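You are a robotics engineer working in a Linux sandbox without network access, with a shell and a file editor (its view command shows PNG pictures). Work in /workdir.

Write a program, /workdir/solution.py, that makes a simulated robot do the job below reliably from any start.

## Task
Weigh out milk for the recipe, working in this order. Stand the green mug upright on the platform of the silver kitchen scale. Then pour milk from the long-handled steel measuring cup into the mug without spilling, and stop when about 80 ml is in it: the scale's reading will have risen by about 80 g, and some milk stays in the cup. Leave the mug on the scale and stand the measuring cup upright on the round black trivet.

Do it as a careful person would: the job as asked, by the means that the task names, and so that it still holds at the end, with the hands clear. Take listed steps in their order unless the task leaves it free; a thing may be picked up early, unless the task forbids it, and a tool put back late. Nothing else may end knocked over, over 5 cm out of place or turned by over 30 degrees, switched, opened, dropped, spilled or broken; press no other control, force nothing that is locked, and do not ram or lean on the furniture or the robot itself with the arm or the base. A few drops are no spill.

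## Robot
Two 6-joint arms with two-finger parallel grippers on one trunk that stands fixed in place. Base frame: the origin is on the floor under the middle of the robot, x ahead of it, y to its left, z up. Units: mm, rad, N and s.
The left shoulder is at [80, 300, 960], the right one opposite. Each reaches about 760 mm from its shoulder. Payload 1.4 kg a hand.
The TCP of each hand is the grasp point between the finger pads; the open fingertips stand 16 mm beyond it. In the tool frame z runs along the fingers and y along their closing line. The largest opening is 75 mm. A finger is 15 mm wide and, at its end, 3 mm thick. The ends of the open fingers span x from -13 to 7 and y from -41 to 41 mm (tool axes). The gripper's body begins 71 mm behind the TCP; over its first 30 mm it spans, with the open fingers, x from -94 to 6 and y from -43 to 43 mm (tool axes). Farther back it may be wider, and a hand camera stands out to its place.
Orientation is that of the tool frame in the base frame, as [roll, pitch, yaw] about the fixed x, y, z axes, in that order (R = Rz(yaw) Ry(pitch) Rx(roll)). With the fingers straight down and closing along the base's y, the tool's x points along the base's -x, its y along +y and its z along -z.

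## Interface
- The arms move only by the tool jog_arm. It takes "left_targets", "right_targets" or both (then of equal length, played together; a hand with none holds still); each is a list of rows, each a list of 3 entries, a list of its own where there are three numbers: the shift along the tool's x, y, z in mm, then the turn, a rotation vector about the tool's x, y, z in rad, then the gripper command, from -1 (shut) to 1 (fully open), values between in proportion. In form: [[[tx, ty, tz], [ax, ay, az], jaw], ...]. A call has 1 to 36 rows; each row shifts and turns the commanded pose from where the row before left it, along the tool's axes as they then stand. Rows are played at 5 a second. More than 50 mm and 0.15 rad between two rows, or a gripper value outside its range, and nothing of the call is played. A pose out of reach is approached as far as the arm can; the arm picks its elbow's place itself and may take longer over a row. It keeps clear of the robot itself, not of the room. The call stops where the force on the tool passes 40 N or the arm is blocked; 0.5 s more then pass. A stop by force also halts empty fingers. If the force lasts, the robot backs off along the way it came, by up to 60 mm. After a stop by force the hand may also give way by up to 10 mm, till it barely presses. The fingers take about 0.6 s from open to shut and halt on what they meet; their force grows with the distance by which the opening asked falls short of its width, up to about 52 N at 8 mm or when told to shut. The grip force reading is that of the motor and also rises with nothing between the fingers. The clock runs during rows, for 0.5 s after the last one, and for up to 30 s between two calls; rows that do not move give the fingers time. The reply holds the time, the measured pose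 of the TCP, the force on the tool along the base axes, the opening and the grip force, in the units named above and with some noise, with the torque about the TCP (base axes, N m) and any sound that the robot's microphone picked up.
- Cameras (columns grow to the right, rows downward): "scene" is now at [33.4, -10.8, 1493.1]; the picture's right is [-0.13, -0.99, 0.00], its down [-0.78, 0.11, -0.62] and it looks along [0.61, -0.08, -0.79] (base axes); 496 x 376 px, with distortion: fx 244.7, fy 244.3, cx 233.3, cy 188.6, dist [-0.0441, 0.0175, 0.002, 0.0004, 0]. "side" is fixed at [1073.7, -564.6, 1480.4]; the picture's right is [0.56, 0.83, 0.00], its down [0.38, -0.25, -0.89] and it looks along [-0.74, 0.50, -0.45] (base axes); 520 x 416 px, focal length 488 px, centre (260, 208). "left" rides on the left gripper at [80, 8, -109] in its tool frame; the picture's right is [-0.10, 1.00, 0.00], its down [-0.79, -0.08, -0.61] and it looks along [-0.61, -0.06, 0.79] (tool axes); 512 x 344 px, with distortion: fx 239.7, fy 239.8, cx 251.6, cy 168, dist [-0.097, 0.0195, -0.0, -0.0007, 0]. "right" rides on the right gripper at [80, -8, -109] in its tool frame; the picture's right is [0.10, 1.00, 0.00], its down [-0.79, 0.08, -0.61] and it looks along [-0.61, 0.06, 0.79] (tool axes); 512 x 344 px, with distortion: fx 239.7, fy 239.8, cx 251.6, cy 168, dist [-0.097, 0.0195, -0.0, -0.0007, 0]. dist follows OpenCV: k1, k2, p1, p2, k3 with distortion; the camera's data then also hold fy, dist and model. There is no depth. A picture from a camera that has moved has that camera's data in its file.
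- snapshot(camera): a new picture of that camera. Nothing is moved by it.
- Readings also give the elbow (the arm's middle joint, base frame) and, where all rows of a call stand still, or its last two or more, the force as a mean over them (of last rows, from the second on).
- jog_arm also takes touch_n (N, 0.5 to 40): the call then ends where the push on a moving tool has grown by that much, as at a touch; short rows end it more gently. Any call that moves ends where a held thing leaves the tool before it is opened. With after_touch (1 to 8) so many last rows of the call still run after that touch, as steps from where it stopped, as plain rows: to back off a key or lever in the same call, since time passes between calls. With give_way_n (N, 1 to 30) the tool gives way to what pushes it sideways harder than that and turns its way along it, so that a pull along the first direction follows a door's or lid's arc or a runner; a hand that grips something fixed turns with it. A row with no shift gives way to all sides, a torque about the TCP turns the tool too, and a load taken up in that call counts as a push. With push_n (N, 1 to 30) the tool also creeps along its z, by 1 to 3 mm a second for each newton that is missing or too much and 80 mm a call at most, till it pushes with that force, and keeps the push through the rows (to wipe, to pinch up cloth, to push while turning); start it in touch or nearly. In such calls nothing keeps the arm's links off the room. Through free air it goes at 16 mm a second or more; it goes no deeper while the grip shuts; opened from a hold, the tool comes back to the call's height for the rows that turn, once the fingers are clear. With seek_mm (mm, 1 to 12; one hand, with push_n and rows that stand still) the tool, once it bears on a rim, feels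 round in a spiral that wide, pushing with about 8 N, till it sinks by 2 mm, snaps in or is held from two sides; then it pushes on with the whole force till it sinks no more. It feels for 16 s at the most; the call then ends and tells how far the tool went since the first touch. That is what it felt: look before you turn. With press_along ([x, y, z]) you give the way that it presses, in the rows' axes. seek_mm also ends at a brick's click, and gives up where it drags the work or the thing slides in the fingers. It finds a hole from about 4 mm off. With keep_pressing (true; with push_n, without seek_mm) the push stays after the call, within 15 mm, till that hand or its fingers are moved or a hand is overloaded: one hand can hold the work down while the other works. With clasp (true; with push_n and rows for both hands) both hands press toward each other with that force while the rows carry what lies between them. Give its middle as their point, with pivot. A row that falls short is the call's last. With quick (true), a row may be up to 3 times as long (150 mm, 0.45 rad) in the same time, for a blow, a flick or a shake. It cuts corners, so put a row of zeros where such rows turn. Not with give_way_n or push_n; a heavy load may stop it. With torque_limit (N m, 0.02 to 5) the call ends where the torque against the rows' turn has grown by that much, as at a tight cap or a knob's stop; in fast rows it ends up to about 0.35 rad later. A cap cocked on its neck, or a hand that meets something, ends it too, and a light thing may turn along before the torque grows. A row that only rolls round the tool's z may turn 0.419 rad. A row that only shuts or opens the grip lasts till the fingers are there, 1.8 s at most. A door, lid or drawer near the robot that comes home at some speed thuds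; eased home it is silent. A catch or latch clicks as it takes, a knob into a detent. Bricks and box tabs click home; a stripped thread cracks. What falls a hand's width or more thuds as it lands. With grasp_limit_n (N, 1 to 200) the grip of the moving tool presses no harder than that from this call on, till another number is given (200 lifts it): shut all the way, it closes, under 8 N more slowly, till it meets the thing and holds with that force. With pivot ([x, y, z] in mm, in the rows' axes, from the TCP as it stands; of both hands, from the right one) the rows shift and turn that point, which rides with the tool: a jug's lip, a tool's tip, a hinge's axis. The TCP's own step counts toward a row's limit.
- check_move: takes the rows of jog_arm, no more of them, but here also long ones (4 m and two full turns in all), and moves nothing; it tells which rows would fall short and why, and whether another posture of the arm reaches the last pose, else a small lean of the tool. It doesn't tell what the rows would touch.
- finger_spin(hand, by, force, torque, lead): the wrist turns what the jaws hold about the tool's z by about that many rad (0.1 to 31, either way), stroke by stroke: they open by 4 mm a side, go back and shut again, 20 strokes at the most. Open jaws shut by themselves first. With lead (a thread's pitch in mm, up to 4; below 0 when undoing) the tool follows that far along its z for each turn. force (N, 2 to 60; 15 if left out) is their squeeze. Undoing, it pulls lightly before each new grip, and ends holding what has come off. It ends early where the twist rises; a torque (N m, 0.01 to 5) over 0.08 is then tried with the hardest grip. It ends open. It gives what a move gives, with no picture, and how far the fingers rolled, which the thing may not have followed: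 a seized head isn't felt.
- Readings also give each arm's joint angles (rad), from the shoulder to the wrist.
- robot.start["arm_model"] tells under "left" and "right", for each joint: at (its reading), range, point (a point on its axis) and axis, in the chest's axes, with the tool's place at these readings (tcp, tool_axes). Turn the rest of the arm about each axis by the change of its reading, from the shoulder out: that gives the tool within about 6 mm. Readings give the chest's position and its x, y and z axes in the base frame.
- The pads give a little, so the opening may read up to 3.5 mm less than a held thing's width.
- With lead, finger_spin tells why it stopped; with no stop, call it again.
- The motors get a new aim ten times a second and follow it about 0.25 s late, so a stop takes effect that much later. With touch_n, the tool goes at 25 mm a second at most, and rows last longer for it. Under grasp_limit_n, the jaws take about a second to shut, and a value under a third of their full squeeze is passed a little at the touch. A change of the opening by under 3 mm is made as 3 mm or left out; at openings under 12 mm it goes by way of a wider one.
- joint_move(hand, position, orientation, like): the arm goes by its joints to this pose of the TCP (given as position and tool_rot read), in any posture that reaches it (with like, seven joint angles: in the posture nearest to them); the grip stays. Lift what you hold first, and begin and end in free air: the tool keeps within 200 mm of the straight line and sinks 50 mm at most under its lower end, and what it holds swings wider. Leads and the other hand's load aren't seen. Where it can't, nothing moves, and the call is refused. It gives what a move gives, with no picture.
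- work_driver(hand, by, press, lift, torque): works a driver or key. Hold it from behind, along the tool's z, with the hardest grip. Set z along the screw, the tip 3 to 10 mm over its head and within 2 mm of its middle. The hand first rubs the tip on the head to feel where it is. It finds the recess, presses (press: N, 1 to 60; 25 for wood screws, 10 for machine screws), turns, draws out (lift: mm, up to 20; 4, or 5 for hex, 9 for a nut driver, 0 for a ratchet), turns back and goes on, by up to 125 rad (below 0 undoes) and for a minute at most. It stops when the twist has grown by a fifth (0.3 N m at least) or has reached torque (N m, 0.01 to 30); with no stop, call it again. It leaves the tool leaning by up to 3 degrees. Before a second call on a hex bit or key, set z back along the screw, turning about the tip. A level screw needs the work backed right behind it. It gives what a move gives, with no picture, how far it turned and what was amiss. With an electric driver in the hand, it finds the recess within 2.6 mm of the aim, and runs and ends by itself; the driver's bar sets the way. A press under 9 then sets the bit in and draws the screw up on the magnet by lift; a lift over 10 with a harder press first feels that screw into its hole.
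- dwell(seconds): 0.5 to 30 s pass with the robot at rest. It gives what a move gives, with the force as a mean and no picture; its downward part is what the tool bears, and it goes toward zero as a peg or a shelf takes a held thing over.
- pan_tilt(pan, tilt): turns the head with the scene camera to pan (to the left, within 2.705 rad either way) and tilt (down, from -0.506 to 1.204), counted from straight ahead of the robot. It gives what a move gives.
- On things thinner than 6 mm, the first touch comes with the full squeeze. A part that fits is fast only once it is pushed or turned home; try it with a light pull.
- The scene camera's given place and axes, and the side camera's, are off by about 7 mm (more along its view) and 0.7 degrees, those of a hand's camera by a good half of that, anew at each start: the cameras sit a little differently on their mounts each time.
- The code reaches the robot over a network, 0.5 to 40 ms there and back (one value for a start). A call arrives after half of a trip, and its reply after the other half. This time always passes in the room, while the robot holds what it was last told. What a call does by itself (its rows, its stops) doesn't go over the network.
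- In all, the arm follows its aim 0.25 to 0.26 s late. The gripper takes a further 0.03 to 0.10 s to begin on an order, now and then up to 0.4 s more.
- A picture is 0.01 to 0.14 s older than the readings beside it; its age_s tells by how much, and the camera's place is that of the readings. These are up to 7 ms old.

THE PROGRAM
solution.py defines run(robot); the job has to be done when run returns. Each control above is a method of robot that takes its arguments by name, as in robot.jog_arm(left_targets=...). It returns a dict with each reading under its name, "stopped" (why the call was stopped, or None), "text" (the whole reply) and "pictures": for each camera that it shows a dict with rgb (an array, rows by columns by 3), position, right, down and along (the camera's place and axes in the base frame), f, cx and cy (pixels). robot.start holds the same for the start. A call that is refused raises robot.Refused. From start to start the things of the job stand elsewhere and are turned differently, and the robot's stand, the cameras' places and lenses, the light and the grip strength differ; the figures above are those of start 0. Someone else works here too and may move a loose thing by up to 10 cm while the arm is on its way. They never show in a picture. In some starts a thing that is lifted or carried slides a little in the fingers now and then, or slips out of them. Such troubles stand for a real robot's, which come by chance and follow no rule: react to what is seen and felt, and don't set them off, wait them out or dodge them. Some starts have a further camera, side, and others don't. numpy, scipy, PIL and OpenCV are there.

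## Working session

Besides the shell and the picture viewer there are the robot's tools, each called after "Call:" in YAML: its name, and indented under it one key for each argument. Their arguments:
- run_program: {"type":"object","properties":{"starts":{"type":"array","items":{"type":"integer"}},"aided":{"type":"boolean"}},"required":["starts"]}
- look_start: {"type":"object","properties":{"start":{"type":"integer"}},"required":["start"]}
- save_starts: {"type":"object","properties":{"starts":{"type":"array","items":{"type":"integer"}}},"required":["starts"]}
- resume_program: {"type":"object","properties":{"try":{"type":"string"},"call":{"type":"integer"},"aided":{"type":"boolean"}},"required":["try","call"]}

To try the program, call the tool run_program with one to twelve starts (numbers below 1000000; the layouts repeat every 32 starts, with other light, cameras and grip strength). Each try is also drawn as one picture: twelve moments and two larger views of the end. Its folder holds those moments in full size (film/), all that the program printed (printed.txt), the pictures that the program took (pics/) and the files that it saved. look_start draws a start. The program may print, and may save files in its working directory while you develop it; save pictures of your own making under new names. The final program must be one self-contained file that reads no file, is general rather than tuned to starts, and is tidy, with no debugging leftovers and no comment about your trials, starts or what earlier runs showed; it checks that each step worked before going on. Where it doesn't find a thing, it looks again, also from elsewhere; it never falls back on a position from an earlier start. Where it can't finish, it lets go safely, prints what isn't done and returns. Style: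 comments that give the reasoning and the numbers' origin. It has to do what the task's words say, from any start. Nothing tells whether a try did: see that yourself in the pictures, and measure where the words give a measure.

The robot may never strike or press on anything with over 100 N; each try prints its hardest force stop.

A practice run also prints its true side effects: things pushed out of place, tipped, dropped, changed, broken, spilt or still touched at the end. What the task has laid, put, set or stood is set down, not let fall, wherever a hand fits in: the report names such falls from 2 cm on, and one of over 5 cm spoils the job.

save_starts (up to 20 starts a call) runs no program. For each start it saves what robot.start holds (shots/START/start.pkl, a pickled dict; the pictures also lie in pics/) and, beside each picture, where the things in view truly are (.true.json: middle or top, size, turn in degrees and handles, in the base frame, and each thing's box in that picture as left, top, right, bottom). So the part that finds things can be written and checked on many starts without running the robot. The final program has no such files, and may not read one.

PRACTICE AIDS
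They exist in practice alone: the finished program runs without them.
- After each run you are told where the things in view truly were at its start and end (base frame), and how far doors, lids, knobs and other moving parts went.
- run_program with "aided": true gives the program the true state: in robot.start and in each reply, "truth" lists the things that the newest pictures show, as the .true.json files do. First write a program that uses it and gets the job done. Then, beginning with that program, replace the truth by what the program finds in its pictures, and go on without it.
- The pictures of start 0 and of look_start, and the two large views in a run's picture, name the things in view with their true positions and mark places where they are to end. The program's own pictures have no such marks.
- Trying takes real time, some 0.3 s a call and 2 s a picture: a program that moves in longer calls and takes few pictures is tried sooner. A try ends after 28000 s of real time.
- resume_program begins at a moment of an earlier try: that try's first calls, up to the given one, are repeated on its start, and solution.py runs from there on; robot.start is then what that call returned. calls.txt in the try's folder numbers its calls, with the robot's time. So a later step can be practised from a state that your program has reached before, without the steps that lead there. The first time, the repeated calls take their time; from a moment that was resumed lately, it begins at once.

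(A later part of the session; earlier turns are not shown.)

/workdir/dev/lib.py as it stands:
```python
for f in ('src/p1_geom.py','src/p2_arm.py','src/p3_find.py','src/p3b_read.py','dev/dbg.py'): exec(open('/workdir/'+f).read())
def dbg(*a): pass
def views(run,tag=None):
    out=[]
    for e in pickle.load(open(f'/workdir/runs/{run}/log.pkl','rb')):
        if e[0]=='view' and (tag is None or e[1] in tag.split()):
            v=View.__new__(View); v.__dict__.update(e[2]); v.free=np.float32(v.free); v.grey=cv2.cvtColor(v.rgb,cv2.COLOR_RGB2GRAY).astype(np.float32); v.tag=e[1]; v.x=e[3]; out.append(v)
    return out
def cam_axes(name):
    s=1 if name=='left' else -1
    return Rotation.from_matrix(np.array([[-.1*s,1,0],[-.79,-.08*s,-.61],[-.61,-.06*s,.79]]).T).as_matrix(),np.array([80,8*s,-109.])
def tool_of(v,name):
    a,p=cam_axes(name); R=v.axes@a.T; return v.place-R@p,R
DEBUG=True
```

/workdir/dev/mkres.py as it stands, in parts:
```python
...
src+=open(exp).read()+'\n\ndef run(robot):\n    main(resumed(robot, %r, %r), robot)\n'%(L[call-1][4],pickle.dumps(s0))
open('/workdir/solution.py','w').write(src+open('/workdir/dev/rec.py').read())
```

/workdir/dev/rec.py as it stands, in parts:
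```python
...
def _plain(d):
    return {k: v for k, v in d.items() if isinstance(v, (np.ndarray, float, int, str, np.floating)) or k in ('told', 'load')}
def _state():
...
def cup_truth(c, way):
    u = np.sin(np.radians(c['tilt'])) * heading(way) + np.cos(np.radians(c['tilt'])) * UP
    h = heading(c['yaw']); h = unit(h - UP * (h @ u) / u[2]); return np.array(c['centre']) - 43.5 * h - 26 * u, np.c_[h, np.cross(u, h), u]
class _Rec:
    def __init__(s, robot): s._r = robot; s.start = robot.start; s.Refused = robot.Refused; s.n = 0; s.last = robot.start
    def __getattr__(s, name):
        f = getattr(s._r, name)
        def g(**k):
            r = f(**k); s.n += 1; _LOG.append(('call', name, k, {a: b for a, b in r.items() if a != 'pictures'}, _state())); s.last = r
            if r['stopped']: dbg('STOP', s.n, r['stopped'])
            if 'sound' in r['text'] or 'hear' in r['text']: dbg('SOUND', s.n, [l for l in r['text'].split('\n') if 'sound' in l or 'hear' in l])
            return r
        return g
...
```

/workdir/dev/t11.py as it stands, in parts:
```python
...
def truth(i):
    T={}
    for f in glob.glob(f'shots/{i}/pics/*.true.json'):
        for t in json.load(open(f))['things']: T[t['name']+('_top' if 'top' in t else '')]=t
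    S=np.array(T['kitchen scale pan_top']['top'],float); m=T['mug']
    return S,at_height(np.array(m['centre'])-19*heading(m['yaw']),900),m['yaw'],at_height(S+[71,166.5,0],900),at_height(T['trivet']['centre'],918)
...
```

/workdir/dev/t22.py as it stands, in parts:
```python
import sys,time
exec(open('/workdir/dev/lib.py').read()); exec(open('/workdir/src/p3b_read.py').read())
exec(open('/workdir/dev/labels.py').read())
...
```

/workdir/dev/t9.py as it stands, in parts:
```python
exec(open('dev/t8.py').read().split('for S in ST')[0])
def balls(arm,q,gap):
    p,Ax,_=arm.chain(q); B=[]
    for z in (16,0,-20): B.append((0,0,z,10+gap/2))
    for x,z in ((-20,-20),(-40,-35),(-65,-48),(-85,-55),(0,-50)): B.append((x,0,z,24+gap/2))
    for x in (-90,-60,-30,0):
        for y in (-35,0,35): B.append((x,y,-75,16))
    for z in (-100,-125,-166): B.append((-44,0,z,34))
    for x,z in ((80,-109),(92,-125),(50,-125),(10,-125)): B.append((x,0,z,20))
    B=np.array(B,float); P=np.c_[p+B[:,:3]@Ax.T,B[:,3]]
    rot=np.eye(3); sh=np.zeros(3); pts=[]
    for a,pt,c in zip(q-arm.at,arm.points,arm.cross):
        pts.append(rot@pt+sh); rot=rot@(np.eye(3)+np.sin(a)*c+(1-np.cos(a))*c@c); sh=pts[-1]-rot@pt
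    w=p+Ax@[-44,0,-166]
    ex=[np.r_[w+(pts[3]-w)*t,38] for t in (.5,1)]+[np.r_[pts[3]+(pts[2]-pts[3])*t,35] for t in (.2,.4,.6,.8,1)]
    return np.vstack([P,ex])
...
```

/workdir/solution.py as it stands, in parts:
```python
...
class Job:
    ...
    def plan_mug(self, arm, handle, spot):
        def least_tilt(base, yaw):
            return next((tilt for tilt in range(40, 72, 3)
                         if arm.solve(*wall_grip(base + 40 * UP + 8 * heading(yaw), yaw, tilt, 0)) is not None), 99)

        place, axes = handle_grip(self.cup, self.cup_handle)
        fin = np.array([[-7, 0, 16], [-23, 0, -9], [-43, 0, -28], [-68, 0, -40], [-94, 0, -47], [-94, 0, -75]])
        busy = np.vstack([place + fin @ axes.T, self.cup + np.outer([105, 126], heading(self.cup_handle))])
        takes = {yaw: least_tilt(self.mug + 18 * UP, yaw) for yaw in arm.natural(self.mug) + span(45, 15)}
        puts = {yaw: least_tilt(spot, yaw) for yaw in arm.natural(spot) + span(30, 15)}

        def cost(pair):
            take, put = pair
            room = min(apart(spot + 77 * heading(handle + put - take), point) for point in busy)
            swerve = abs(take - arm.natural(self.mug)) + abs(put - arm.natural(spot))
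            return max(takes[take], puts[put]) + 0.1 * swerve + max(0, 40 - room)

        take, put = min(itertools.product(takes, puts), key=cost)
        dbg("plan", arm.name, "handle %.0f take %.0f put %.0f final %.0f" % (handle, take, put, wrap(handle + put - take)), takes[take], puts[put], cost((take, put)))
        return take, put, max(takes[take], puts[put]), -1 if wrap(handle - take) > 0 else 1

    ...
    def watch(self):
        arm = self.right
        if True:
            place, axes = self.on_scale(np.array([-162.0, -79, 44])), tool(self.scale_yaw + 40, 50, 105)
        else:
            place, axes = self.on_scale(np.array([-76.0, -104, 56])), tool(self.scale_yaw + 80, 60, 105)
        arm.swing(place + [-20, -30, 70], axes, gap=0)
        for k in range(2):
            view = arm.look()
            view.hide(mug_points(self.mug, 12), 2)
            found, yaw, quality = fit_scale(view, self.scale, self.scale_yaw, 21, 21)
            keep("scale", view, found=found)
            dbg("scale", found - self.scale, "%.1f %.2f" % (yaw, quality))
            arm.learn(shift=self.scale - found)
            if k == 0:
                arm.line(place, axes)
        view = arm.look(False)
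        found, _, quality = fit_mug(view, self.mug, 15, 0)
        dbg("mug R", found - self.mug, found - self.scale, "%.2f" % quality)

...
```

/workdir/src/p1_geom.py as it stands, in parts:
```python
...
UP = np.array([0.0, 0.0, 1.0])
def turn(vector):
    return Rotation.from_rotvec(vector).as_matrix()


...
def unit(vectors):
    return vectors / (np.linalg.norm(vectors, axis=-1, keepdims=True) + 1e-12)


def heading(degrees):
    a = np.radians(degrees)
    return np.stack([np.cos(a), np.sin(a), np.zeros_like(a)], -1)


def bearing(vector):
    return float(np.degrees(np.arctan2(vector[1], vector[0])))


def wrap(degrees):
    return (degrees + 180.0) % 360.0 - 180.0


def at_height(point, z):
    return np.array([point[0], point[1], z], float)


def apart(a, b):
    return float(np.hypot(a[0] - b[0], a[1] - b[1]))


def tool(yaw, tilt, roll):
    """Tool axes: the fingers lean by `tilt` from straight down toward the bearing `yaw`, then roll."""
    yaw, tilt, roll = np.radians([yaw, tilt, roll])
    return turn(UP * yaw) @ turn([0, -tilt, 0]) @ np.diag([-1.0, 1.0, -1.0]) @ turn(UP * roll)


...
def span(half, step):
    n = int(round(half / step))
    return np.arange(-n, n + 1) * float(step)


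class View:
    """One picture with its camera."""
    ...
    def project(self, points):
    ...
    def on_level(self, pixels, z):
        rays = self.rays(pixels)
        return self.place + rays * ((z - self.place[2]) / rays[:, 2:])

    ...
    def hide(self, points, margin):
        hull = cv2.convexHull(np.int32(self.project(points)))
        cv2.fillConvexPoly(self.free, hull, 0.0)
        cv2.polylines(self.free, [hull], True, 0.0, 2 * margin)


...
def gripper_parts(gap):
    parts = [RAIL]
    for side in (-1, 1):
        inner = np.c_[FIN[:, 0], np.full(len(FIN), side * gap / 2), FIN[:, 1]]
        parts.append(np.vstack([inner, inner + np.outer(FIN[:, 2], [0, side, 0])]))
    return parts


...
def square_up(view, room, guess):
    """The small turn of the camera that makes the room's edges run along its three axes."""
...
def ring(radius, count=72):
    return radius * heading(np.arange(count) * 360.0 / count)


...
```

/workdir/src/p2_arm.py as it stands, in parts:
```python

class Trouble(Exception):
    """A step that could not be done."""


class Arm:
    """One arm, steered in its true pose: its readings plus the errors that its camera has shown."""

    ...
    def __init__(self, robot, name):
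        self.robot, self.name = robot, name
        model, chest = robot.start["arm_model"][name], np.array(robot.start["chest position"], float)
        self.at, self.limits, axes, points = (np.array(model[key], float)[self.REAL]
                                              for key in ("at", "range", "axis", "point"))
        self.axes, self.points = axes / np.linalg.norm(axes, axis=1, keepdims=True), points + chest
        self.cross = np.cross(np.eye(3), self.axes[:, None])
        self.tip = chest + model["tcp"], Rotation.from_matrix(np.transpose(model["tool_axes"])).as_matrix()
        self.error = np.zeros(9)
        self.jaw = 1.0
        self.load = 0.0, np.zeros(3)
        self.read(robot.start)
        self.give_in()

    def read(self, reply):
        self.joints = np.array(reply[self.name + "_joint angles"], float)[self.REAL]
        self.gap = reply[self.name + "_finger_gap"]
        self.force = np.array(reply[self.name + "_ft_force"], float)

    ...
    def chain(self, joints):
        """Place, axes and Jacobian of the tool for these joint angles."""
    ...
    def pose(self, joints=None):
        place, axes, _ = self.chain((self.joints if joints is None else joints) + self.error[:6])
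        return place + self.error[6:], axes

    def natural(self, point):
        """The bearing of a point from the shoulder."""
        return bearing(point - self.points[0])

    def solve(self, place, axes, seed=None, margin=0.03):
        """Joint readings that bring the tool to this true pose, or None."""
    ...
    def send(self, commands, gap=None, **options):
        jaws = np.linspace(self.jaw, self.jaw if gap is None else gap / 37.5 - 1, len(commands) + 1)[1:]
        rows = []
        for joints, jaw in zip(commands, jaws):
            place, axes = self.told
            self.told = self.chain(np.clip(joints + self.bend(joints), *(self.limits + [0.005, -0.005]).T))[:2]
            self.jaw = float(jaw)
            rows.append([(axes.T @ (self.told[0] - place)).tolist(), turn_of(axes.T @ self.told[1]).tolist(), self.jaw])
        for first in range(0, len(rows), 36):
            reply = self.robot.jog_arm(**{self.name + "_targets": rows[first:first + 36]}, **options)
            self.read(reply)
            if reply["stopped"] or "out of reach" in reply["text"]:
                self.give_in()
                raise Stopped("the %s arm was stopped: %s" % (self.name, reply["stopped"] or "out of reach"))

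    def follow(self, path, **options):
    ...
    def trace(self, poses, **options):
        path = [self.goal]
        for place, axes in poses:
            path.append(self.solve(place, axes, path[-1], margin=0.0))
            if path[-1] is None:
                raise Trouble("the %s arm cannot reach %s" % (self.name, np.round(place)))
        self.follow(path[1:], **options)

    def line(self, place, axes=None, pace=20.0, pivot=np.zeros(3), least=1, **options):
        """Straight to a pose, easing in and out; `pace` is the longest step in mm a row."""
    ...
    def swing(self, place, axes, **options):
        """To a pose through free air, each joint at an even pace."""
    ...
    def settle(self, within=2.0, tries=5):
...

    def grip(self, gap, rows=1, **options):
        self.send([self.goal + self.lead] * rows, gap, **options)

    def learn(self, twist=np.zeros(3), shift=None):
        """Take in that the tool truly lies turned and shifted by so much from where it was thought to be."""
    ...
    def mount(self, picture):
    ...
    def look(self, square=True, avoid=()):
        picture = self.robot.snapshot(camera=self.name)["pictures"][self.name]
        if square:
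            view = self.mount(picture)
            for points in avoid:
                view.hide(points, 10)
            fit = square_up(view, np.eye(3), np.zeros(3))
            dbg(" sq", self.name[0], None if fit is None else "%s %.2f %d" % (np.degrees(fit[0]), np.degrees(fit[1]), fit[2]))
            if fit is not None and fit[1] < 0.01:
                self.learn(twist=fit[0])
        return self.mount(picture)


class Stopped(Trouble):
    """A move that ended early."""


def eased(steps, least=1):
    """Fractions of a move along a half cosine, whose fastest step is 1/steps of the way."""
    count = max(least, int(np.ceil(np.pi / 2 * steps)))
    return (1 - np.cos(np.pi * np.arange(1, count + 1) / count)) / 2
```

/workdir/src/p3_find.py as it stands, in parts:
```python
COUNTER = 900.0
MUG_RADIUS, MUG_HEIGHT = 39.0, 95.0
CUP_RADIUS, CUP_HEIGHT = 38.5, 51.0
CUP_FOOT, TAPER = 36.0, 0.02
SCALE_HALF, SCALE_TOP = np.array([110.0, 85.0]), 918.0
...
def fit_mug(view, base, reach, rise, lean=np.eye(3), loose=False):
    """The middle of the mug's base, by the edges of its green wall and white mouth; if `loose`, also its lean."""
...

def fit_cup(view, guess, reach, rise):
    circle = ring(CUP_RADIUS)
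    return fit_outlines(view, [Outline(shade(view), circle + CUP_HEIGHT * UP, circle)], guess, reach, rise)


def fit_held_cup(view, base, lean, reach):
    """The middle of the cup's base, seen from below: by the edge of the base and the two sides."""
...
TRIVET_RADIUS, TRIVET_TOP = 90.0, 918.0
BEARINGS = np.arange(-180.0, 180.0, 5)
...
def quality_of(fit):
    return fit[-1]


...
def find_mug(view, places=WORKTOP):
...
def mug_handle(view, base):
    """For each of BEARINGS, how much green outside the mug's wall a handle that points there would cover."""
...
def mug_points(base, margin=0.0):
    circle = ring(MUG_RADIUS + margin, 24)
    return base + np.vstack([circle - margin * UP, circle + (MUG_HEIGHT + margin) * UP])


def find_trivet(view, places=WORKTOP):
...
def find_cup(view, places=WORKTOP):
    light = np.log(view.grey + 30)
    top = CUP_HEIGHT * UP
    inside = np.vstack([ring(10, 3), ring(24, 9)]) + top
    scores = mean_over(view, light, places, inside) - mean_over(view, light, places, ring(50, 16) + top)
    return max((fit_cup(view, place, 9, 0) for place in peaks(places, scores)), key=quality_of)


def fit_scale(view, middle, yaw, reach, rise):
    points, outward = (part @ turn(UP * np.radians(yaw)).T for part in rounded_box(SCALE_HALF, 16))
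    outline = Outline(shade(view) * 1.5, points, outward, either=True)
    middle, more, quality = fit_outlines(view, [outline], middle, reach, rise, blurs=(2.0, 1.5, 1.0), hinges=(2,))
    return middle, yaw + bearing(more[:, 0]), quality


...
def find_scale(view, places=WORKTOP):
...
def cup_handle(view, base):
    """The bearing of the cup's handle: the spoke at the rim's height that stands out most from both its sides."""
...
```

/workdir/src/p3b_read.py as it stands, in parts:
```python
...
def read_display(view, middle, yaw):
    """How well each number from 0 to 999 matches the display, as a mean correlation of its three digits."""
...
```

```bash
cd /workdir && cp src/p4_job.py src/p4_old.py && cat > src/p4_job.py <<'E'


DOSE = 80
GRIP_REACH, GRIP_SKEW = 74.0, 55.0
PLATFORM, PLATFORM_HALF = np.array([18.0, 0.0, 0.0]), np.array([70.0, 73.0])
MUG_SPOT = PLATFORM + [-8, -10, 0]
MUG_WEIGHT, CUP_WEIGHT = 3.0, 2.5
AIM_TILT, MOST_TILT = 10.0, 75.0


def wall_grip(base, lean, yaw, tilt, side):
    slope = np.radians(tilt)
    depth = np.interp(tilt, [30, 70], [16, 7])
    half = ((depth + 7 * np.sin(slope)) * np.tan(slope) + 7 * np.cos(slope) + 17) / 2
    out = (np.sqrt(35 ** 2 - half ** 2) + MUG_RADIUS) / 2
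    offset = (MUG_HEIGHT - depth) * UP + (half - 17) * heading(yaw) + side * out * heading(yaw + 90)
    return base + lean @ offset, lean @ tool(yaw, tilt, 0)


def handle_grip(base, handle):
    return base + (CUP_HEIGHT - 1) * UP + GRIP_REACH * heading(handle), tool(handle + GRIP_SKEW, 90, 90)


class Job:
    def __init__(self, robot):
        self.robot = robot
        self.left, self.right = Arm(robot, "left"), Arm(robot, "right")
        self.scale, self.scale_yaw = None, 0.0
        self.empty, self.poured, self.weighed = None, 0, False

    # Finding things

    def overviews(self):
        for pan, tilt in ((0.0, 0.8), (0.3, 0.7), (-0.3, 0.7)):
            self.robot.pan_tilt(pan=pan, tilt=tilt)
            view = View(self.robot.snapshot(camera="scene")["pictures"]["scene"])
            fit = square_up(view, np.eye(3), np.zeros(3))
            if fit is not None and np.linalg.norm(fit[0]) < 0.04:
                view.swing(turn(fit[0]), view.place)
            keep("scene", view)
            yield view
        for arm in (self.right, self.left):
            yield arm.look()

    def on_scale(self, offset):
        return self.scale + turn(UP * np.radians(self.scale_yaw)) @ offset

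    def over_scale(self, point, middle, half):
        offset = (point - self.on_scale(middle)) @ turn(UP * np.radians(self.scale_yaw))
        return bool(np.all(np.abs(offset[:2]) <= half))

    def support(self, point):
        if self.over_scale(point, np.zeros(3), SCALE_HALF):
            return SCALE_TOP
        return TRIVET_TOP if apart(point, self.trivet) < TRIVET_RADIUS else COUNTER

    def stood(self, view, base, fit):
        """A thing was sought as if on the counter; if that line of sight meets the scale or the trivet, it is there."""
        higher = view.on_level(view.project(base + 40 * UP), SCALE_TOP + 40)[0] - 40 * UP
        return fit(view, higher, 9, 0)[0] if self.support(higher) > COUNTER else base

    def survey(self):
        missing = {"scale", "trivet", "mug", "cup"}
        for view in self.overviews():
            mug, _, mug_quality = find_mug(view)
            handle = mug_handle(view, mug)
            if mug_quality > 0.45:
                view.hide(mug_points(mug), 2)
            if "scale" in missing:
                quality = 0.0
                if self.scale is not None:
                    scale, yaw, quality = fit_scale(view, self.scale, self.scale_yaw, 12, 0)
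                if quality < 0.55:
                    scale, yaw, quality = find_scale(view)
                dbg("  scale", scale, "%.1f %.2f" % (yaw, quality))
                if quality > 0.55:
                    self.scale, self.scale_yaw = scale, yaw
                    missing.remove("scale")
            if "trivet" in missing:
                trivet, quality = find_trivet(view)
                dbg("  trivet", trivet, "%.2f" % quality)
                if quality > 0.55:
                    self.trivet = trivet
                    missing.remove("trivet")
            if missing & {"scale", "trivet"}:
                continue
            if "cup" in missing:
                cup, _, quality = find_cup(view)
                if quality > 0.85:
                    self.cup = self.stood(view, cup, fit_cup)
                    self.cup_handle = cup_handle(view, self.cup)[0]
                    missing.remove("cup")
                    dbg("  cup", self.cup, self.cup_handle, "%.2f" % quality)
            if "mug" in missing and mug_quality > 0.45:
                view.free[:] = 1
                self.mug, self.mug_lean, self.mug_handle = self.stood(view, mug, fit_mug), np.eye(3), handle
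                missing.remove("mug")
                dbg("  mug", self.mug, "%.2f" % mug_quality)
            if not missing:
                return
        raise Trouble("cannot see the " + ", the ".join(sorted(missing)))

    def look(self, arm):
        return arm.look(avoid=[self.trivet + ring(TRIVET_RADIUS + 10)])

    def sight_scale(self, arm, reach):
        view = self.look(arm)
        view.hide(mug_points(self.mug, 12), 2)
        found, _, quality = fit_scale(view, self.scale, self.scale_yaw, reach, reach)
        keep("scale", view, found=found)
        dbg("scale", arm.name[0], found - self.scale, "%.2f" % quality)
        if quality < 0.55:
            raise Trouble("the scale is not where it was")
        arm.learn(shift=self.scale - found)

    def sight_mug(self, arm, reach):
        view = self.look(arm)
        base, lean, quality = fit_standing_mug(view, self.mug, self.mug_lean, reach)
        keep("mug", view, found=base, lean=lean)
        dbg("mug", arm.name[0], base - self.mug, "lean %.0f %.2f" % (np.degrees(np.arccos(min(1, lean[2, 2]))), quality))
        if quality < 0.55:
            raise Trouble("the mug is not where it was")
        handle = mug_handle(view, base)
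        if lean[2, 2] > 0.99:
            arm.learn(shift=(self.support(base) - base[2]) * UP)
            base = at_height(base, self.support(base))
        self.mug, self.mug_lean = base, lean
        return handle

    def sight_cup(self, reach):
        view = self.look(self.left)
        base, _, quality = fit_cup(view, self.cup, reach, min(reach, 21))
        keep("cup", view, found=base)
        dbg("cup", base - self.cup, "%.2f" % quality)
        if quality < 0.55:
            raise Trouble("the measuring cup is not where it was")
        self.left.learn(shift=(self.cup[2] - base[2]) * UP)
        self.cup = at_height(base, self.cup[2])

    def watch_mug(self, arm, reach, square=True):
        """A picture from this hand, with the camera's place set right by the mug that it shows."""
        view = self.look(arm) if square else arm.look(False)
        base, _, quality = fit_mug(view, self.mug, reach, reach)
        dbg("watch", arm.name[0], base - self.mug, "%.2f" % quality) if square or quality < 0.6 else None
        keep("watch", view, found=base) if square or quality < 0.6 else None
        if quality < 0.5:
            raise Trouble("the mug is not where it was")
        view.place += self.mug - base
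        return view, self.mug - base

    # Getting in and out

    def park(self, arm):
        side = 1 if arm is self.left else -1
        arm.swing(np.array([280, 420 * side, 1150.0]), tool(15 * side, 40, 0))

    def unfold(self):
        for arm in (self.left, self.right):
            height = arm.pose()[0][2]
            if height < 1000:
                arm.shift([-30, 0, 0])
                arm.shift((1030 - height) * UP)
            self.park(arm)

    def withdraw(self, arm):
        arm.rise(1090 - arm.pose()[0][2])
        self.park(arm)

    def grasp(self, arm, base, weight, widths):
        """Note what the shut fingers hold: where its base lies in the hand, and where it came from."""
        if not widths[0] < arm.gap < widths[1]:
            raise Trouble("the %s hand has no proper hold" % arm.name)
        place, axes = arm.pose(arm.goal)
        arm.held, arm.source = axes.T @ (base - place), (place, axes)
        arm.load = weight, arm.held

    def release(self, arm):
        axes = arm.pose()[1]
        arm.held = None
        if axes[2, 1] > 0.7:
            arm.grip(26, rows=5)
            arm.shift(-45 * heading(bearing(axes[:, 2]) + 90 - GRIP_SKEW), pace=8)
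        else:
            arm.grip(42, rows=4)
            arm.shift(40 * UP - 8 * unit(axes[:, 2] * [1, 1, 0]), pace=8)

    def let_go(self):
        for arm in (self.left, self.right):
            if arm.held is not None and arm.gap > 1.0:
                place, axes = arm.source
                height = max(arm.pose()[0][2], place[2] + 35)
                arm.shift(15 * UP, pace=8)
                arm.line(at_height(place, height), axes, pace=10)
                arm.set_down(place, axes)
                self.release(arm)
            elif arm.gap > 1.0 and arm.jaw < -0.9:
                arm.grip(36, rows=4)
            arm.held, arm.load = None, NO_LOAD
            self.withdraw(arm)

    # The mug

    def plan_mug(self, arm, handle, spot):
        def least_tilt(base, lean, yaw):
            above = base + 45 * UP + 8 * heading(yaw)
            return next((tilt for tilt in range(34, 72, 3) if all(
                arm.solve(*wall_grip(above, lean, yaw, tilt, side)) is not None for side in (-1, 1))), 99)

        place, axes = handle_grip(self.cup, self.cup_handle)
        fin = np.array([[-7, 0, 16], [-23, 0, -9], [-43, 0, -28], [-68, 0, -40], [-94, 0, -47], [-94, 0, -75]])
        busy = np.vstack([place + fin @ axes.T, self.cup + np.outer([105, 126], heading(self.cup_handle))])
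        takes = {yaw: least_tilt(self.mug, self.mug_lean, yaw) for yaw in arm.natural(self.mug) + span(45, 15)}
        puts = {yaw: least_tilt(spot, np.eye(3), yaw) for yaw in arm.natural(spot) + span(30, 15)}

        def cost(pair):
            take, put = pair
            room = min(apart(spot + 77 * heading(handle + put - take), point) for point in busy)
            swerve = abs(take - arm.natural(self.mug)) + abs(put - arm.natural(spot))
            return max(takes[take], puts[put], 40) + 0.1 * swerve + max(0, 40 - room)

        take, put = min(itertools.product(takes, puts), key=cost)
        dbg("plan", arm.name, "handle %.0f take %.0f put %.0f final %.0f" % (handle, take, put, wrap(handle + put - take)), takes[take], puts[put], "%.0f" % cost((take, put)))
        if max(takes[take], puts[put]) == 99:
            raise Trouble("the mug is out of reach")
        return take, put, max(takes[take], puts[put], 40), -1 if wrap(handle - take) > 0 else 1

    def peer(self, arm, point, back, up, **options):
        yaw = arm.natural(point)
        place = point - back * heading(yaw) + up * UP
        tilt = next((tilt for tilt in range(25, 70, 5) if arm.solve(place, tool(yaw, tilt, 0)) is not None), 70)
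        arm.swing(place, tool(yaw, tilt, 0), **options)

    def mug_in_hand(self, arm, lean):
        view, (place, axes) = arm.look(False), arm.pose()
        base, _, quality = fit_mug(view, place + axes @ arm.held, 24, 24, axes @ lean, loose=True)
        keep("held", view, found=base, lean=_)
        dbg("held", arm.gap, base - place - axes @ arm.held, "%.0f %.2f" % (np.degrees(np.arccos(_[2, 2])), quality))
        if arm.gap < 1.5:
            raise Trouble("the mug has slipped out")
        if quality > 0.55:
            arm.held = axes.T @ (base - place)

    def move_mug(self):
        spot = self.on_scale(MUG_SPOT)
        arm = min((self.left, self.right), key=lambda a: max(apart(a.points[0], p) for p in (self.mug, spot)))
        self.peer(arm, self.scale, 130, 190, gap=48)
        self.sight_scale(arm, 30)
        at_scale = arm.error.copy()
        self.peer(arm, self.mug, 110, 170)
        handle = BEARINGS[np.argmax(self.mug_handle + self.sight_mug(arm, 35))]
        take, put, tilt, side = self.plan_mug(arm, handle, spot)
        for back, up in ((65, 14), (8, 34)):
            place, axes = wall_grip(self.mug, self.mug_lean, take, tilt, side)
            arm.line(place - back * axes[:, 2] + up * self.mug_lean[:, 2], axes, pace=15)
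            self.sight_mug(arm, 12)
        place, axes = wall_grip(self.mug, self.mug_lean, take, tilt, side)
        arm.line(place + 30 * self.mug_lean[:, 2] - 5 * heading(take), axes, pace=6)
        arm.settle()
        arm.line(place, axes, pace=6)
        arm.settle()
        dbg("at mug", arm.pose()[0] - place)
        if arm.lag() > 8:
            raise Trouble("the fingers have met the mug's rim")
        arm.grip(0, rows=5)
        dbg("gap", arm.gap)
        self.grasp(arm, self.mug, MUG_WEIGHT, (2.5, 18))
        lean = axes.T @ self.mug_lean
        axes = tool(take, tilt, 0)
        arm.line(at_height(self.mug, SCALE_TOP + 24) - axes @ arm.held, axes, pace=10, pivot=arm.held)
        self.mug_in_hand(arm, lean)
        low = SCALE_TOP + 12 - (arm.pose()[0] + axes @ arm.held)[2]
        if low > 0:
            arm.rise(low + 6)
        arm.error = at_scale
        axes = tool(put, tilt, 0)
        arm.line(spot + 22 * UP - axes @ arm.held, axes, pace=15)
        self.mug_in_hand(arm, lean)
        arm.line(spot + 18 * UP - axes @ arm.held, pace=8)
        arm.set_down(spot - axes @ arm.held, axes)
        self.release(arm)
        self.withdraw(arm)

    # The measuring cup

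    def take_cup(self):
        arm = self.left
        yaw = arm.natural(self.mug) - 25
        axes = tool(yaw, 70, 90)
        arm.swing(self.mug + 175 * UP - 75 * heading(yaw) - 10 * axes[:, 0], axes, gap=36)
        arm.learn(shift=self.watch_mug(arm, 35)[1])
        at_mug = arm.error.copy()
        yaw = self.cup_handle + GRIP_SKEW
        for back, up, pitch, aside, reach in ((70, 85, 30, 25, 33), (60, 45, 20, 15, 12), (55, 30, 15, 10, 9)):
            place, axes = handle_grip(self.cup, self.cup_handle)
            arm.line(place - back * axes[:, 2] + up * UP + aside * axes[:, 0], tool(yaw, 90 - pitch, 90))
            self.sight_cup(reach)
        place, axes = handle_grip(self.cup, self.cup_handle)
        nosed = turn(np.radians(3) * axes[:, 2]) @ tool(yaw, 82, 90)
        for back in (48, 0):
            arm.line(place - back * axes[:, 2] + 3 * UP, nosed, pace=6)
            arm.settle(1.5)
            dbg("at cup", arm.pose()[0] - place + back * axes[:, 2])
        keep("at", arm.look(False))
        arm.grip(14, rows=4)
        held = axes.T @ (self.cup - place)
        arm.load = 0.4 * CUP_WEIGHT, held
        arm.line(place + 12 * UP, axes, least=8, pace=6, gap=0)
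        dbg("shut", arm.gap, arm.pose()[0] - place)
        self.grasp(arm, self.cup + 12 * UP, CUP_WEIGHT, (0.8, 6))
        arm.source = place, axes
        arm.line(at_height(place, SCALE_TOP + MUG_HEIGHT + CUP_HEIGHT + 50), axes, pace=10)
        dbg("lift", arm.gap, arm.pose()[0] - arm.pose(arm.goal)[0])
        arm.error = at_mug

    def tip(self, angle, high, pace=6.0):
        arm = self.left
        yaw = arm.natural(self.mug) - 35
        level, way = tool(yaw, 90, 90), heading(yaw + 110)
        heel = arm.held + CUP_FOOT * level.T @ way
        axes = turn(np.cross(UP, way) * np.radians(angle)) @ level
        width = CUP_HEIGHT * np.sin(np.radians(max(angle, 25)))
        arm.load = CUP_WEIGHT - self.poured / 100, arm.held
        arm.line(self.mug + (3 - width / 2) * way + (MUG_HEIGHT + high) * UP - axes @ heel, axes, pace=pace, pivot=heel,
                 least=3)
        self.way = yaw + 110

    def to_display(self):
        place, axes = self.on_scale(np.array([-162.0, -79, 48])), tool(self.scale_yaw + 40, 50, 105)
        self.right.swing(place + [-40, -50, 40], axes, gap=0)
        self.sight_scale(self.right, 24)
        self.right.line(place, axes)
        self.sight_scale(self.right, 9)

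    def from_display(self):
        self.right.shift([-40, -50, 30])
        self.park(self.right)

    def weigh(self, view=None):
        for _ in range(3):
            scores = read_display(view or self.right.look(False), self.scale, self.scale_yaw)
            keep("lcd", view or self.right.look(False), scale=self.scale, yaw=self.scale_yaw, angle=scores.argmax())
            dbg("read", scores.argmax(), "%.3f %.3f" % (scores.max(), scores.max() - np.sort(scores)[-2]))
            if scores.max() > 0.8:
                return int(scores.argmax())
            view = None
            self.robot.dwell(seconds=0.5)
        raise Trouble("the scale's display cannot be read")

    def spot_cup(self, view, reach):
        """How far the held cup lies from where the left arm's readings put it, and the line of sight to it."""
        place, axes = self.left.pose()
        for part in gripper_parts(self.left.gap):
            view.hide(place + part @ axes.T, 2)
        expected = place + axes @ self.left.held
        base, _, quality = fit_held_cup(view, expected, axes[:, [2, 0, 1]], reach)
        keep("spot", view, found=base, lean=axes[:, [2, 0, 1]]) if reach > 12 or quality < 0.55 else None
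        dbg("spot", base - expected, "%.2f" % quality, true_heel(self))
        return (base - expected if quality > 0.5 else None), unit(base - view.place)

    def aim(self, angle):
        arm = self.right
        sights = []
        self.from_display()
        axes = tool(60, 90, -90)
        arm.swing(self.mug + [-45, -190, 130], axes)
        self.watch_mug(arm, 30)
        arm.line(self.mug + [-40, -140, 85], axes)
        sights.append(self.spot_cup(self.watch_mug(arm, 30)[0], 18))
        arm.line(self.mug + [-45, -190, 130], axes)
        self.park(arm)
        self.to_display()
        view, shift = self.watch_mug(arm, 15)
        sights.append(self.spot_cup(view, 18))
        if any(miss is None for miss, _ in sights):
            raise Trouble("the measuring cup cannot be seen over the mug")
        weights = [np.eye(3) - 0.96 * np.outer(ray, ray) for _, ray in sights]
        self.left.error[6:] += np.linalg.solve(sum(weights), sum(w @ miss for w, (miss, _) in zip(weights, sights)))

    def pour(self):
        arm = self.left
        arm.line(at_height(arm.pose(arm.goal)[0], arm.pose(arm.goal)[0][2]), pace=12)
        self.tip(0, 50, pace=12)
        self.look(arm)
        self.tip(AIM_TILT, 42)
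        miss, _ = self.spot_cup(self.watch_mug(self.right, 15)[0], 33)
        if miss is None:
            raise Trouble("the measuring cup cannot be seen over the mug")
        arm.error[6:] += miss
        angle = AIM_TILT
        for _ in range(4):
            self.tip(angle, 26)
            arm.settle()
            self.aim(angle)
            angle = self.trickle(angle)
            self.tip(angle - 10, 24)
            self.robot.dwell(seconds=2.0)
            self.poured = self.weigh() - self.empty
            dbg("poured", self.poured)
            angle = max(AIM_TILT, angle - 10)
            if self.poured >= DOSE - 4:
                self.weighed = True
                break
        self.tip(AIM_TILT, 26, pace=8)
        self.tip(0, 50, pace=8)

    def trickle(self, angle):
        arm, strayed = self.left, np.zeros(3)
        self.tip(angle, 14)
        while angle < MOST_TILT:
            view = self.watch_mug(self.right, 9, square=False)[0]
            self.poured = self.weigh(self.right.mount(self.right.picture)) - self.empty
            miss, ray = self.spot_cup(view, 12)
            if self.poured >= DOSE - 1 or miss is None:
                break
            across = miss - (miss @ ray) * ray
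            strayed += 0.7 * across
            arm.error[6:] += 0.7 * across
            if np.linalg.norm(across) > 7 or np.linalg.norm(strayed) > 14:
                break
            angle += np.clip((DOSE - self.poured) / 4.0, 0.7, 3.0)
            dbg("tip %.1f" % angle)
            self.tip(angle, 11)
        return angle

    def put_cup(self):
        arm, height = self.left, SCALE_TOP + MUG_HEIGHT + 45

        def posed(yaw, up):
            axes = tool(yaw, 90, 90)
            return self.trivet + up * UP - axes @ arm.held, axes

        def reachable(yaw):
            place, axes = posed(yaw, -15)
            away = place - 50 * heading(yaw + 90 - GRIP_SKEW)
            return all(arm.solve(point, axes, margin=0.06) is not None for point in (place, away, place + 160 * UP))

        def choose():
            yaw = next((yaw for yaw in arm.natural(self.trivet) + np.arange(-10, 90, 5) if reachable(yaw)), None)
            if yaw is None:
                raise Trouble("the trivet is out of reach")
            return yaw

        yaw = choose()
        dbg("put yaw %.0f" % yaw)
        arm.line(*posed(yaw, height - TRIVET_TOP), pace=15, pivot=arm.held)
        self.from_display()
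        self.right.swing(self.trivet + [0, -190, 150], tool(60, 60, -90))
        for up in (70, 30):
            arm.line(*posed(yaw, up), pace=12)
            self.look(arm)
            keep("trivet", self.look(self.right), trivet=self.trivet, cup=arm.pose()[0] + arm.pose()[1] @ arm.held, left=arm.pose())
        self.park(self.right)
        arm.line(*posed(yaw, 15), pace=8)
        arm.set_down(*posed(yaw, 0))
        self.release(arm)
        self.withdraw(arm)

    # The order of work

    def left_to_do(self):
        on_platform = self.mug[2] > COUNTER and self.over_scale(self.mug, PLATFORM, PLATFORM_HALF - MUG_RADIUS)
        on_trivet = self.cup[2] > COUNTER and apart(self.cup, self.trivet) < TRIVET_RADIUS - CUP_RADIUS - 10
        return [task for task, done in (("mug", on_platform), ("milk", self.weighed), ("cup", on_trivet)) if not done]

    def step(self, task):
        if task == "mug":
            return self.move_mug()
        self.to_display()
        self.sight_mug(self.right, 15) if False else None
        if self.empty is None:
            self.empty = self.weigh()
        self.take_cup()
        if task == "milk":
            self.pour()
        self.put_cup()


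def run(robot):
    job = Job(robot)
    job.unfold()
    for _ in range(8):
        try:
            job.survey()
            tasks = job.left_to_do()
            dbg("TODO", tasks, robot.n)
            if not tasks:
                return
            job.step(tasks[0])
        except Trouble as trouble:
            print(trouble)
            dbg("TROUBLE", trouble, robot.n)
            job.let_go()
E
python3 - <<'E'
s=open('/workdir/src/p2_arm.py').read()
s=s.replace('''class Trouble(Exception):
    """A step that could not be done."""
''','''class Trouble(Exception):
    """A step that could not be done."""


NO_LOAD = 0.0, np.zeros(3)
''')
s=s.replace("self.load = 0.0, np.zeros(3)","self.load, self.held, self.source = NO_LOAD, None, None")
s=s.replace('raise Stopped(','raise Trouble(').replace('''class Stopped(Trouble):
    """A move that ended early."""


''','')
s=s.replace('''    def grip(self''','''    def rise(self, height):
        """Up by the shoulder joint alone, which works also at the edge of the reach."""
        if height > 0:
            change = np.eye(6)[1] * height / self.chain(self.goal)[2][2, 1]
            self.follow([self.goal + change * part for part in eased(height / 12)])

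    def lag(self):
        """How far the tool is above its goal."""
        return self.pose()[0][2] - self.pose(self.goal)[0][2]

    def set_down(self, place, axes):
        self.line(place + 2 * UP, axes, pace=5)
        dbg("low", self.pose()[0] - place)
        self.load = NO_LOAD
        for depth in range(5, 45, 6):
            self.line(place - depth * UP, axes, pace=4)
            dbg("down", depth, self.pose()[0] - place)
            if self.lag() > 3:
                return self.line(self.pose()[0])
        raise Trouble("nothing bears what the %s hand sets down" % self.name)

    def grip(self''')
s=s.replace('''        picture = self.robot.snapshot(camera=self.name)["pictures"][self.name]
''','''        picture = self.picture = self.robot.snapshot(camera=self.name)["pictures"][self.name]
''')
open('/workdir/src/p2_arm.py','w').write(s)
s=open('/workdir/src/p3_find.py').read()
s=s.replace('''def fit_cup(view''','''def fit_standing_mug(view, base, lean, reach):
    """The mug standing upright or, as with one side up on the scale, leaning by about 17 degrees."""
    upright = lean[2, 2] > 0.99
    fit = fit_mug(view, base, reach, min(reach, 24), lean, loose=not upright)
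    if upright and quality_of(fit) < 0.66:
        leans = [turn(0.3 * way) for way in ring(1.0, 8)]
        other = max((fit_mug(view, base + 56 * UP - 47 * lean[:, 2], reach, min(reach, 24), lean, loose=True)
                     for lean in leans), key=quality_of)
        if other[1][2, 2] < 0.98 and quality_of(other) > quality_of(fit) + 0.1:
            return other
    return fit


def fit_cup(view''',1)
open('/workdir/src/p3_find.py','w').write(s)
s=open('/workdir/dev/rec.py').read()
s=s.replace("class _Rec:","""def true_heel(job):
    t = truth(job.robot)
    if 'cup' not in t or 'mug' not in t or not hasattr(job, 'way'): return ''
    B, R = cup_truth(t['cup'], job.way); w = heading(job.way); s = np.radians(t['cup']['tilt'])
    heel = B + 36 * (np.cos(s) * w - np.sin(s) * UP) - t['mug'] - 95 * UP
    r = np.array([w, np.cross(UP, w), UP]) @ heel; r[0] += 25.5 * np.sin(max(s, np.radians(25)))
    return 'TRUE tilt %d mid/lat/h %s' % (t['cup']['tilt'], r)
class _Rec:""").replace("k in ('told', 'load')","v is None or k in ('told', 'load', 'source')")
open('/workdir/dev/rec.py','w').write(s)
E
cat > dev/dry.py <<'E'
# kinematic dry run over all layouts: reach and clearances
import sys,json,glob
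exec(open('/workdir/dev/lib.py').read()); exec(open('/workdir/src/p4_job.py').read())
def keep(*a,**k): pass
def true_heel(j): return ''
src=open('/workdir/dev/t9.py').read(); exec(src[src.index('def balls'):src.index('CAMA=')].replace("""    for z in (16,0,-20): B.append((0,0,z,10+gap/2))
    for x,z in ((-20,-20),(-40,-35),(-65,-48),(-85,-55),(0,-50)): B.append((x,0,z,24+gap/2))""","""    for x,z,t in ((0,10,7),(-3,-3,9),(-15,-20,10),(-35,-32,11),(-60,-48,12),(-82,-55,12),(0,-45,12)):
        for s in (-1,1): B.append((x,s*(gap+t)/2,z,t))""").replace("for y in (-35,0,35): B.append((x,y,-75,16))","for y in (-32,0,32): B.append((x,y,-73,12))"))
def truth(i):
    T={}
    for f in glob.glob(f'/workdir/shots/{i}/pics/*.true.json'):
        j=json.load(open(f)); 
        for t in (j if isinstance(j,list) else j['things']): T.setdefault(t['name'],{}).update(t)
    return T
class Fake:
    n=0
    def __init__(s,i): s.start=pickle.load(open(f'/workdir/shots/{i}/start.pkl','rb'))
    def dwell(s,**k): pass
import inspect
def send(self,commands,gap=None,**o):
    if gap is not None: self.jaw=gap/37.5-1; self.gap=max(gap,3)
    names=[f.function for f in inspect.stack(0)]; ph=[n for n in names if n in Job.__dict__ and n!='step']; ph='/'.join(ph[::-1])
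    for c in commands:
        d=self.chain(c-self.lead*0)[0]-self.chain(self.joints)[0]; self.joints=c; J.rows+=1; check(self,ph)
def note(key,val):
    if val<RES.get(key,(1e9,))[0]: RES[key]=(round(val),CUR)
def check(arm,ph):
    B=balls(arm,arm.joints,min(arm.gap,50)); other=J.right if arm is J.left else J.left; O=balls(other,other.joints,min(other.gap,50))
    def cupballs():
        p,A=J.left.pose(); c=p+A@J.left.held+25*A[:,1]; h=unit(p-c-25*A[:,1]); return np.array([np.r_[c,46]]+[np.r_[c+25*A[:,1]+h*k,10] for k in (95,120)])
    if J.has_cup and J.left.held is not None:
        if arm is J.left: C=cupballs(); note((ph,'cup-mug'),min(max(apart(C[0],J.true_mug)-78,C[0,2]-46-J.true_mug[2]-95),99))
        else: O=np.vstack([O,cupballs()])
    note((ph,arm.name[0]+' arm-arm'),(np.linalg.norm(B[:,None,:3]-O[None,:,:3],axis=2)-B[:,None,3]-O[None,:,3]).min())
    floor=np.array([J.support(b[:3]) if b[0]>270 else 0 for b in B]); note((ph,arm.name[0]+' floor'),(B[:,2]-B[:,3]-floor).min())
    m=J.true_mug
    if arm.held is None or J.has_cup:
        note((ph,arm.name[0]+' mug'),(np.maximum(np.hypot(B[:,0]-m[0],B[:,1]-m[1])-39,B[:,2]-m[2]-95)-B[:,3]).min())
    if not(J.has_cup and J.left.held is not None):
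        c=J.cup; note((ph,arm.name[0]+' cup'),(np.maximum(np.hypot(B[:,0]-c[0],B[:,1]-c[1])-39,B[:,2]-c[2]-52)-B[:,3]).min())
Arm.send=send; Arm.look=lambda *a,**k:None; Arm.mount=lambda *a:None; Arm.picture=None; Arm.settle=lambda *a,**k:None; Arm.learn=lambda *a,**k:None; Arm.FRICTION=np.zeros(6); Arm.bend=lambda s,j:np.zeros(6)
Arm.lag=lambda s: 4
for n in ('sight_scale','sight_cup','mug_in_hand','look'): setattr(Job,n,lambda *a,**k:None)
Job.sight_mug=lambda s,a,r:0; Job.watch_mug=lambda s,*a,**k:(None,np.zeros(3)); Job.spot_cup=lambda s,v,r:(np.zeros(3),np.array([1.,0,0]))
if hasattr(Job,'sight_trivet'): Job.sight_trivet=lambda s,*a,**k:0.
Job.weigh=lambda s,*a:int(300+max(0,np.degrees(np.arccos(min(1,s.left.pose()[1][2,1])))-50)*3.3 if s.has_cup and not s.poured>=78 else 300+s.poured)
RES={}; 
for i in (map(int,sys.argv[1:]) if sys.argv[1:] else range(32)):
    CUR=i; T=truth(i); J=Job(Fake(i)); J.rows=0; J.has_cup=False
    S=np.array(T['kitchen scale pan']['top']); J.scale=S-[18,0,0]; J.trivet=np.array(T['trivet']['top']); J.cup=at_height(S+[71,166.5,0],900); J.cup_handle=-90.
    J.mug=at_height(np.array(T['mug']['centre'])-19*heading(T['mug']['yaw']),900); J.mug_lean=np.eye(3); J.mug_handle=-np.abs(wrap(BEARINGS-T['mug']['yaw'])); J.true_mug=J.mug
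    out=[]; dbg=lambda *a: out.append(' '.join(map(str,a))) if str(a[0]).startswith(('plan','put')) else None
    rel=Job.release
    def release(s,arm):
        p,A=arm.pose()
        if s.has_cup: s.cup=at_height(p+A@arm.held,918)
        else: s.mug=s.true_mug=at_height(p+A@arm.held,918)
        rel(s,arm)
    J.release=lambda a:release(J,a)
    try:
        J.unfold(); J.step('mug'); J.has_cup=True; J.step('milk')
    except Trouble as t:
        import traceback; out.append('TROUBLE %s %s'%(t,[f.name for f in traceback.extract_tb(t.__traceback__)][2:5]))
    print(i,S[:2].astype(int),J.trivet[:2].astype(int),J.rows//5,' | '.join(out))
for k,v in RES.items():
    if v[0]<30: print(k,v)
E
time python3 dev/dry.py 2>&1 | cut -c1-200
```

```text
0 [588 -50] [430 196] 300 plan right handle -70 take 13 put 25 final -58 34 46 46 | put yaw -1
1 [588   0] [449 315] 5 TROUBLE the right arm cannot reach [ 346. -407. 1027.] ['shift', 'line', 'trace']
2 [ 588 -100] [426 190] 298 plan right handle -150 take 0 put 20 final -130 34 43 43 | put yaw -2
3 [638 -50] [525 183] 303 plan right handle 130 take 6 put 23 final 147 40 55 56 | put yaw -24
4 [ 588 -100] [429 214] 305 plan right handle 35 take 35 put 5 final 5 34 46 52 | put yaw 2
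5 [ 588 -100] [423 159] 298 plan right handle 120 take -14 put 20 final 154 34 43 44 | put yaw -6
6 [ 638 -100] [480 167] 307 plan right handle 100 take -30 put 18 final 148 34 52 55 | put yaw -18
7 [588 -50] [436 242] 302 plan right handle 15 take 33 put 25 final 6 34 46 49 | put yaw 6
8 [588 -50] [416 146] 302 plan right handle 95 take -32 put 25 final 152 34 46 49 | put yaw -8
9 [588 -50] [448 181] 300 plan right handle 175 take 8 put 25 final -168 34 46 46 | put yaw -7
10 [ 638 -100] [470 192] 308 plan right handle 10 take 25 put 18 final 3 34 52 55 | put yaw -10
11 [ 638 -100] [500 121] 304 plan right handle -40 take 3 put 18 final -25 34 52 52 | put yaw -32
12 [ 638 -100] [496 103] 301 plan right handle -80 take 5 put 18 final -66 34 52 52 | put yaw -34
13 [588 -50] [424 200] 302 plan right handle 105 take -22 put 25 final 152 34 46 48 | put yaw -0
14 [638 -50] [496 227] 312 plan right handle 80 take -37 put 38 final 155 34 61 67 | put yaw -10
15 [ 638 -100] [469 215] 305 plan right handle 140 take -3 put 18 final 161 34 52 52 | put yaw -2
16 [588  50] [443 321] 3 TROUBLE the right arm cannot reach [ 350. -409. 1027.] ['shift', 'line', 'trace']
17 [588 -50] [431 182] 302 plan right handle 110 take -20 put 25 final 155 34 46 49 | put yaw -3
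18 [588 -50] [457 217] 301 plan right handle -65 take -3 put 25 final -38 34 46 46 | put yaw -2
19 [638 -50] [498 184] 308 plan right handle 100 take -30 put 23 final 153 34 55 60 | put yaw -15
20 [588 -50] [473 152] 294 plan right handle 175 take 12 put 25 final -172 34 46 46 | put yaw -20
21 [588 -50] [468 218] 302 plan right handle 100 take -22 put 25 final 147 34 46 48 | put yaw -1
22 [588 -50] [467 269] 303 plan right handle 100 take -24 put 25 final 149 34 46 49 | put yaw 6
23 [ 588 -100] [474 109] 299 plan right handle 50 take 21 put 20 final 49 34 43 56 | put yaw -25
24 [ 638 -100] [524 162] 303 plan right handle -165 take 4 put 18 final -151 34 52 52 | put yaw -27
25 [588 -50] [471 195] 299 plan right handle -105 take 12 put 25 final -92 34 46 46 | put yaw -9
26 [ 588 -100] [470 155] 299 plan right handle -50 take -9 put 20 final -21 34 43 43 | put yaw -14
27 [588 -50] [416 198] 306 plan right handle 85 take -40 put 25 final 150 34 46 50 | put yaw 4
28 [588 -50] [429 185] 299 plan right handle -165 take 4 put 25 final -144 34 46 46 | put yaw -2
29 [588 -50] [428 254] 302 plan right handle -125 take -3 put 25 final -97 34 46 46 | put yaw 13
30 [588 150] [444 355] 3 TROUBLE the right arm cannot reach [ 367. -303. 1027.] ['shift', 'line', 'trace']
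31 [588 -50] [461 202] 301 plan right handle 10 take 32 put 25 final 3 34 46 49 | put yaw -4
('move_mug', 'r mug') (-27, 26)
('move_mug/release/release', 'r mug') (-32, 26)
('move_mug/withdraw', 'r mug') (10, 26)
('take_cup', 'l floor') (-3, 31)
('take_cup', 'l mug') (13, 0)
('take_cup', 'l cup') (4, 0)
('pour/tip', 'cup-mug') (6, 31)
('pour/tip', 'l mug') (4, 31)
('pour/trickle/tip', 'cup-mug') (-3, 0)
('pour/trickle/tip', 'l mug') (3, 0)
('put_cup', 'cup-mug') (27, 23)
('put_cup', 'l arm-arm') (8, 29)
('put_cup', 'l floor') (1, 0)
('put_cup', 'r arm-arm') (9, 29)
('put_cup/park', 'r arm-arm') (24, 29)
('put_cup/release/release', 'l floor') (1, 0)
('put_cup/release/release', 'l cup') (10, 31)
('put_cup/withdraw', 'l floor') (20, 31)
('unfold', 'l floor') (-36, 10)
('unfold', 'r floor') (-33, 30)
('unfold', 'r mug') (25, 14)
real	2m7.548s
user	2m5.634s
sys	0m0.456s
```

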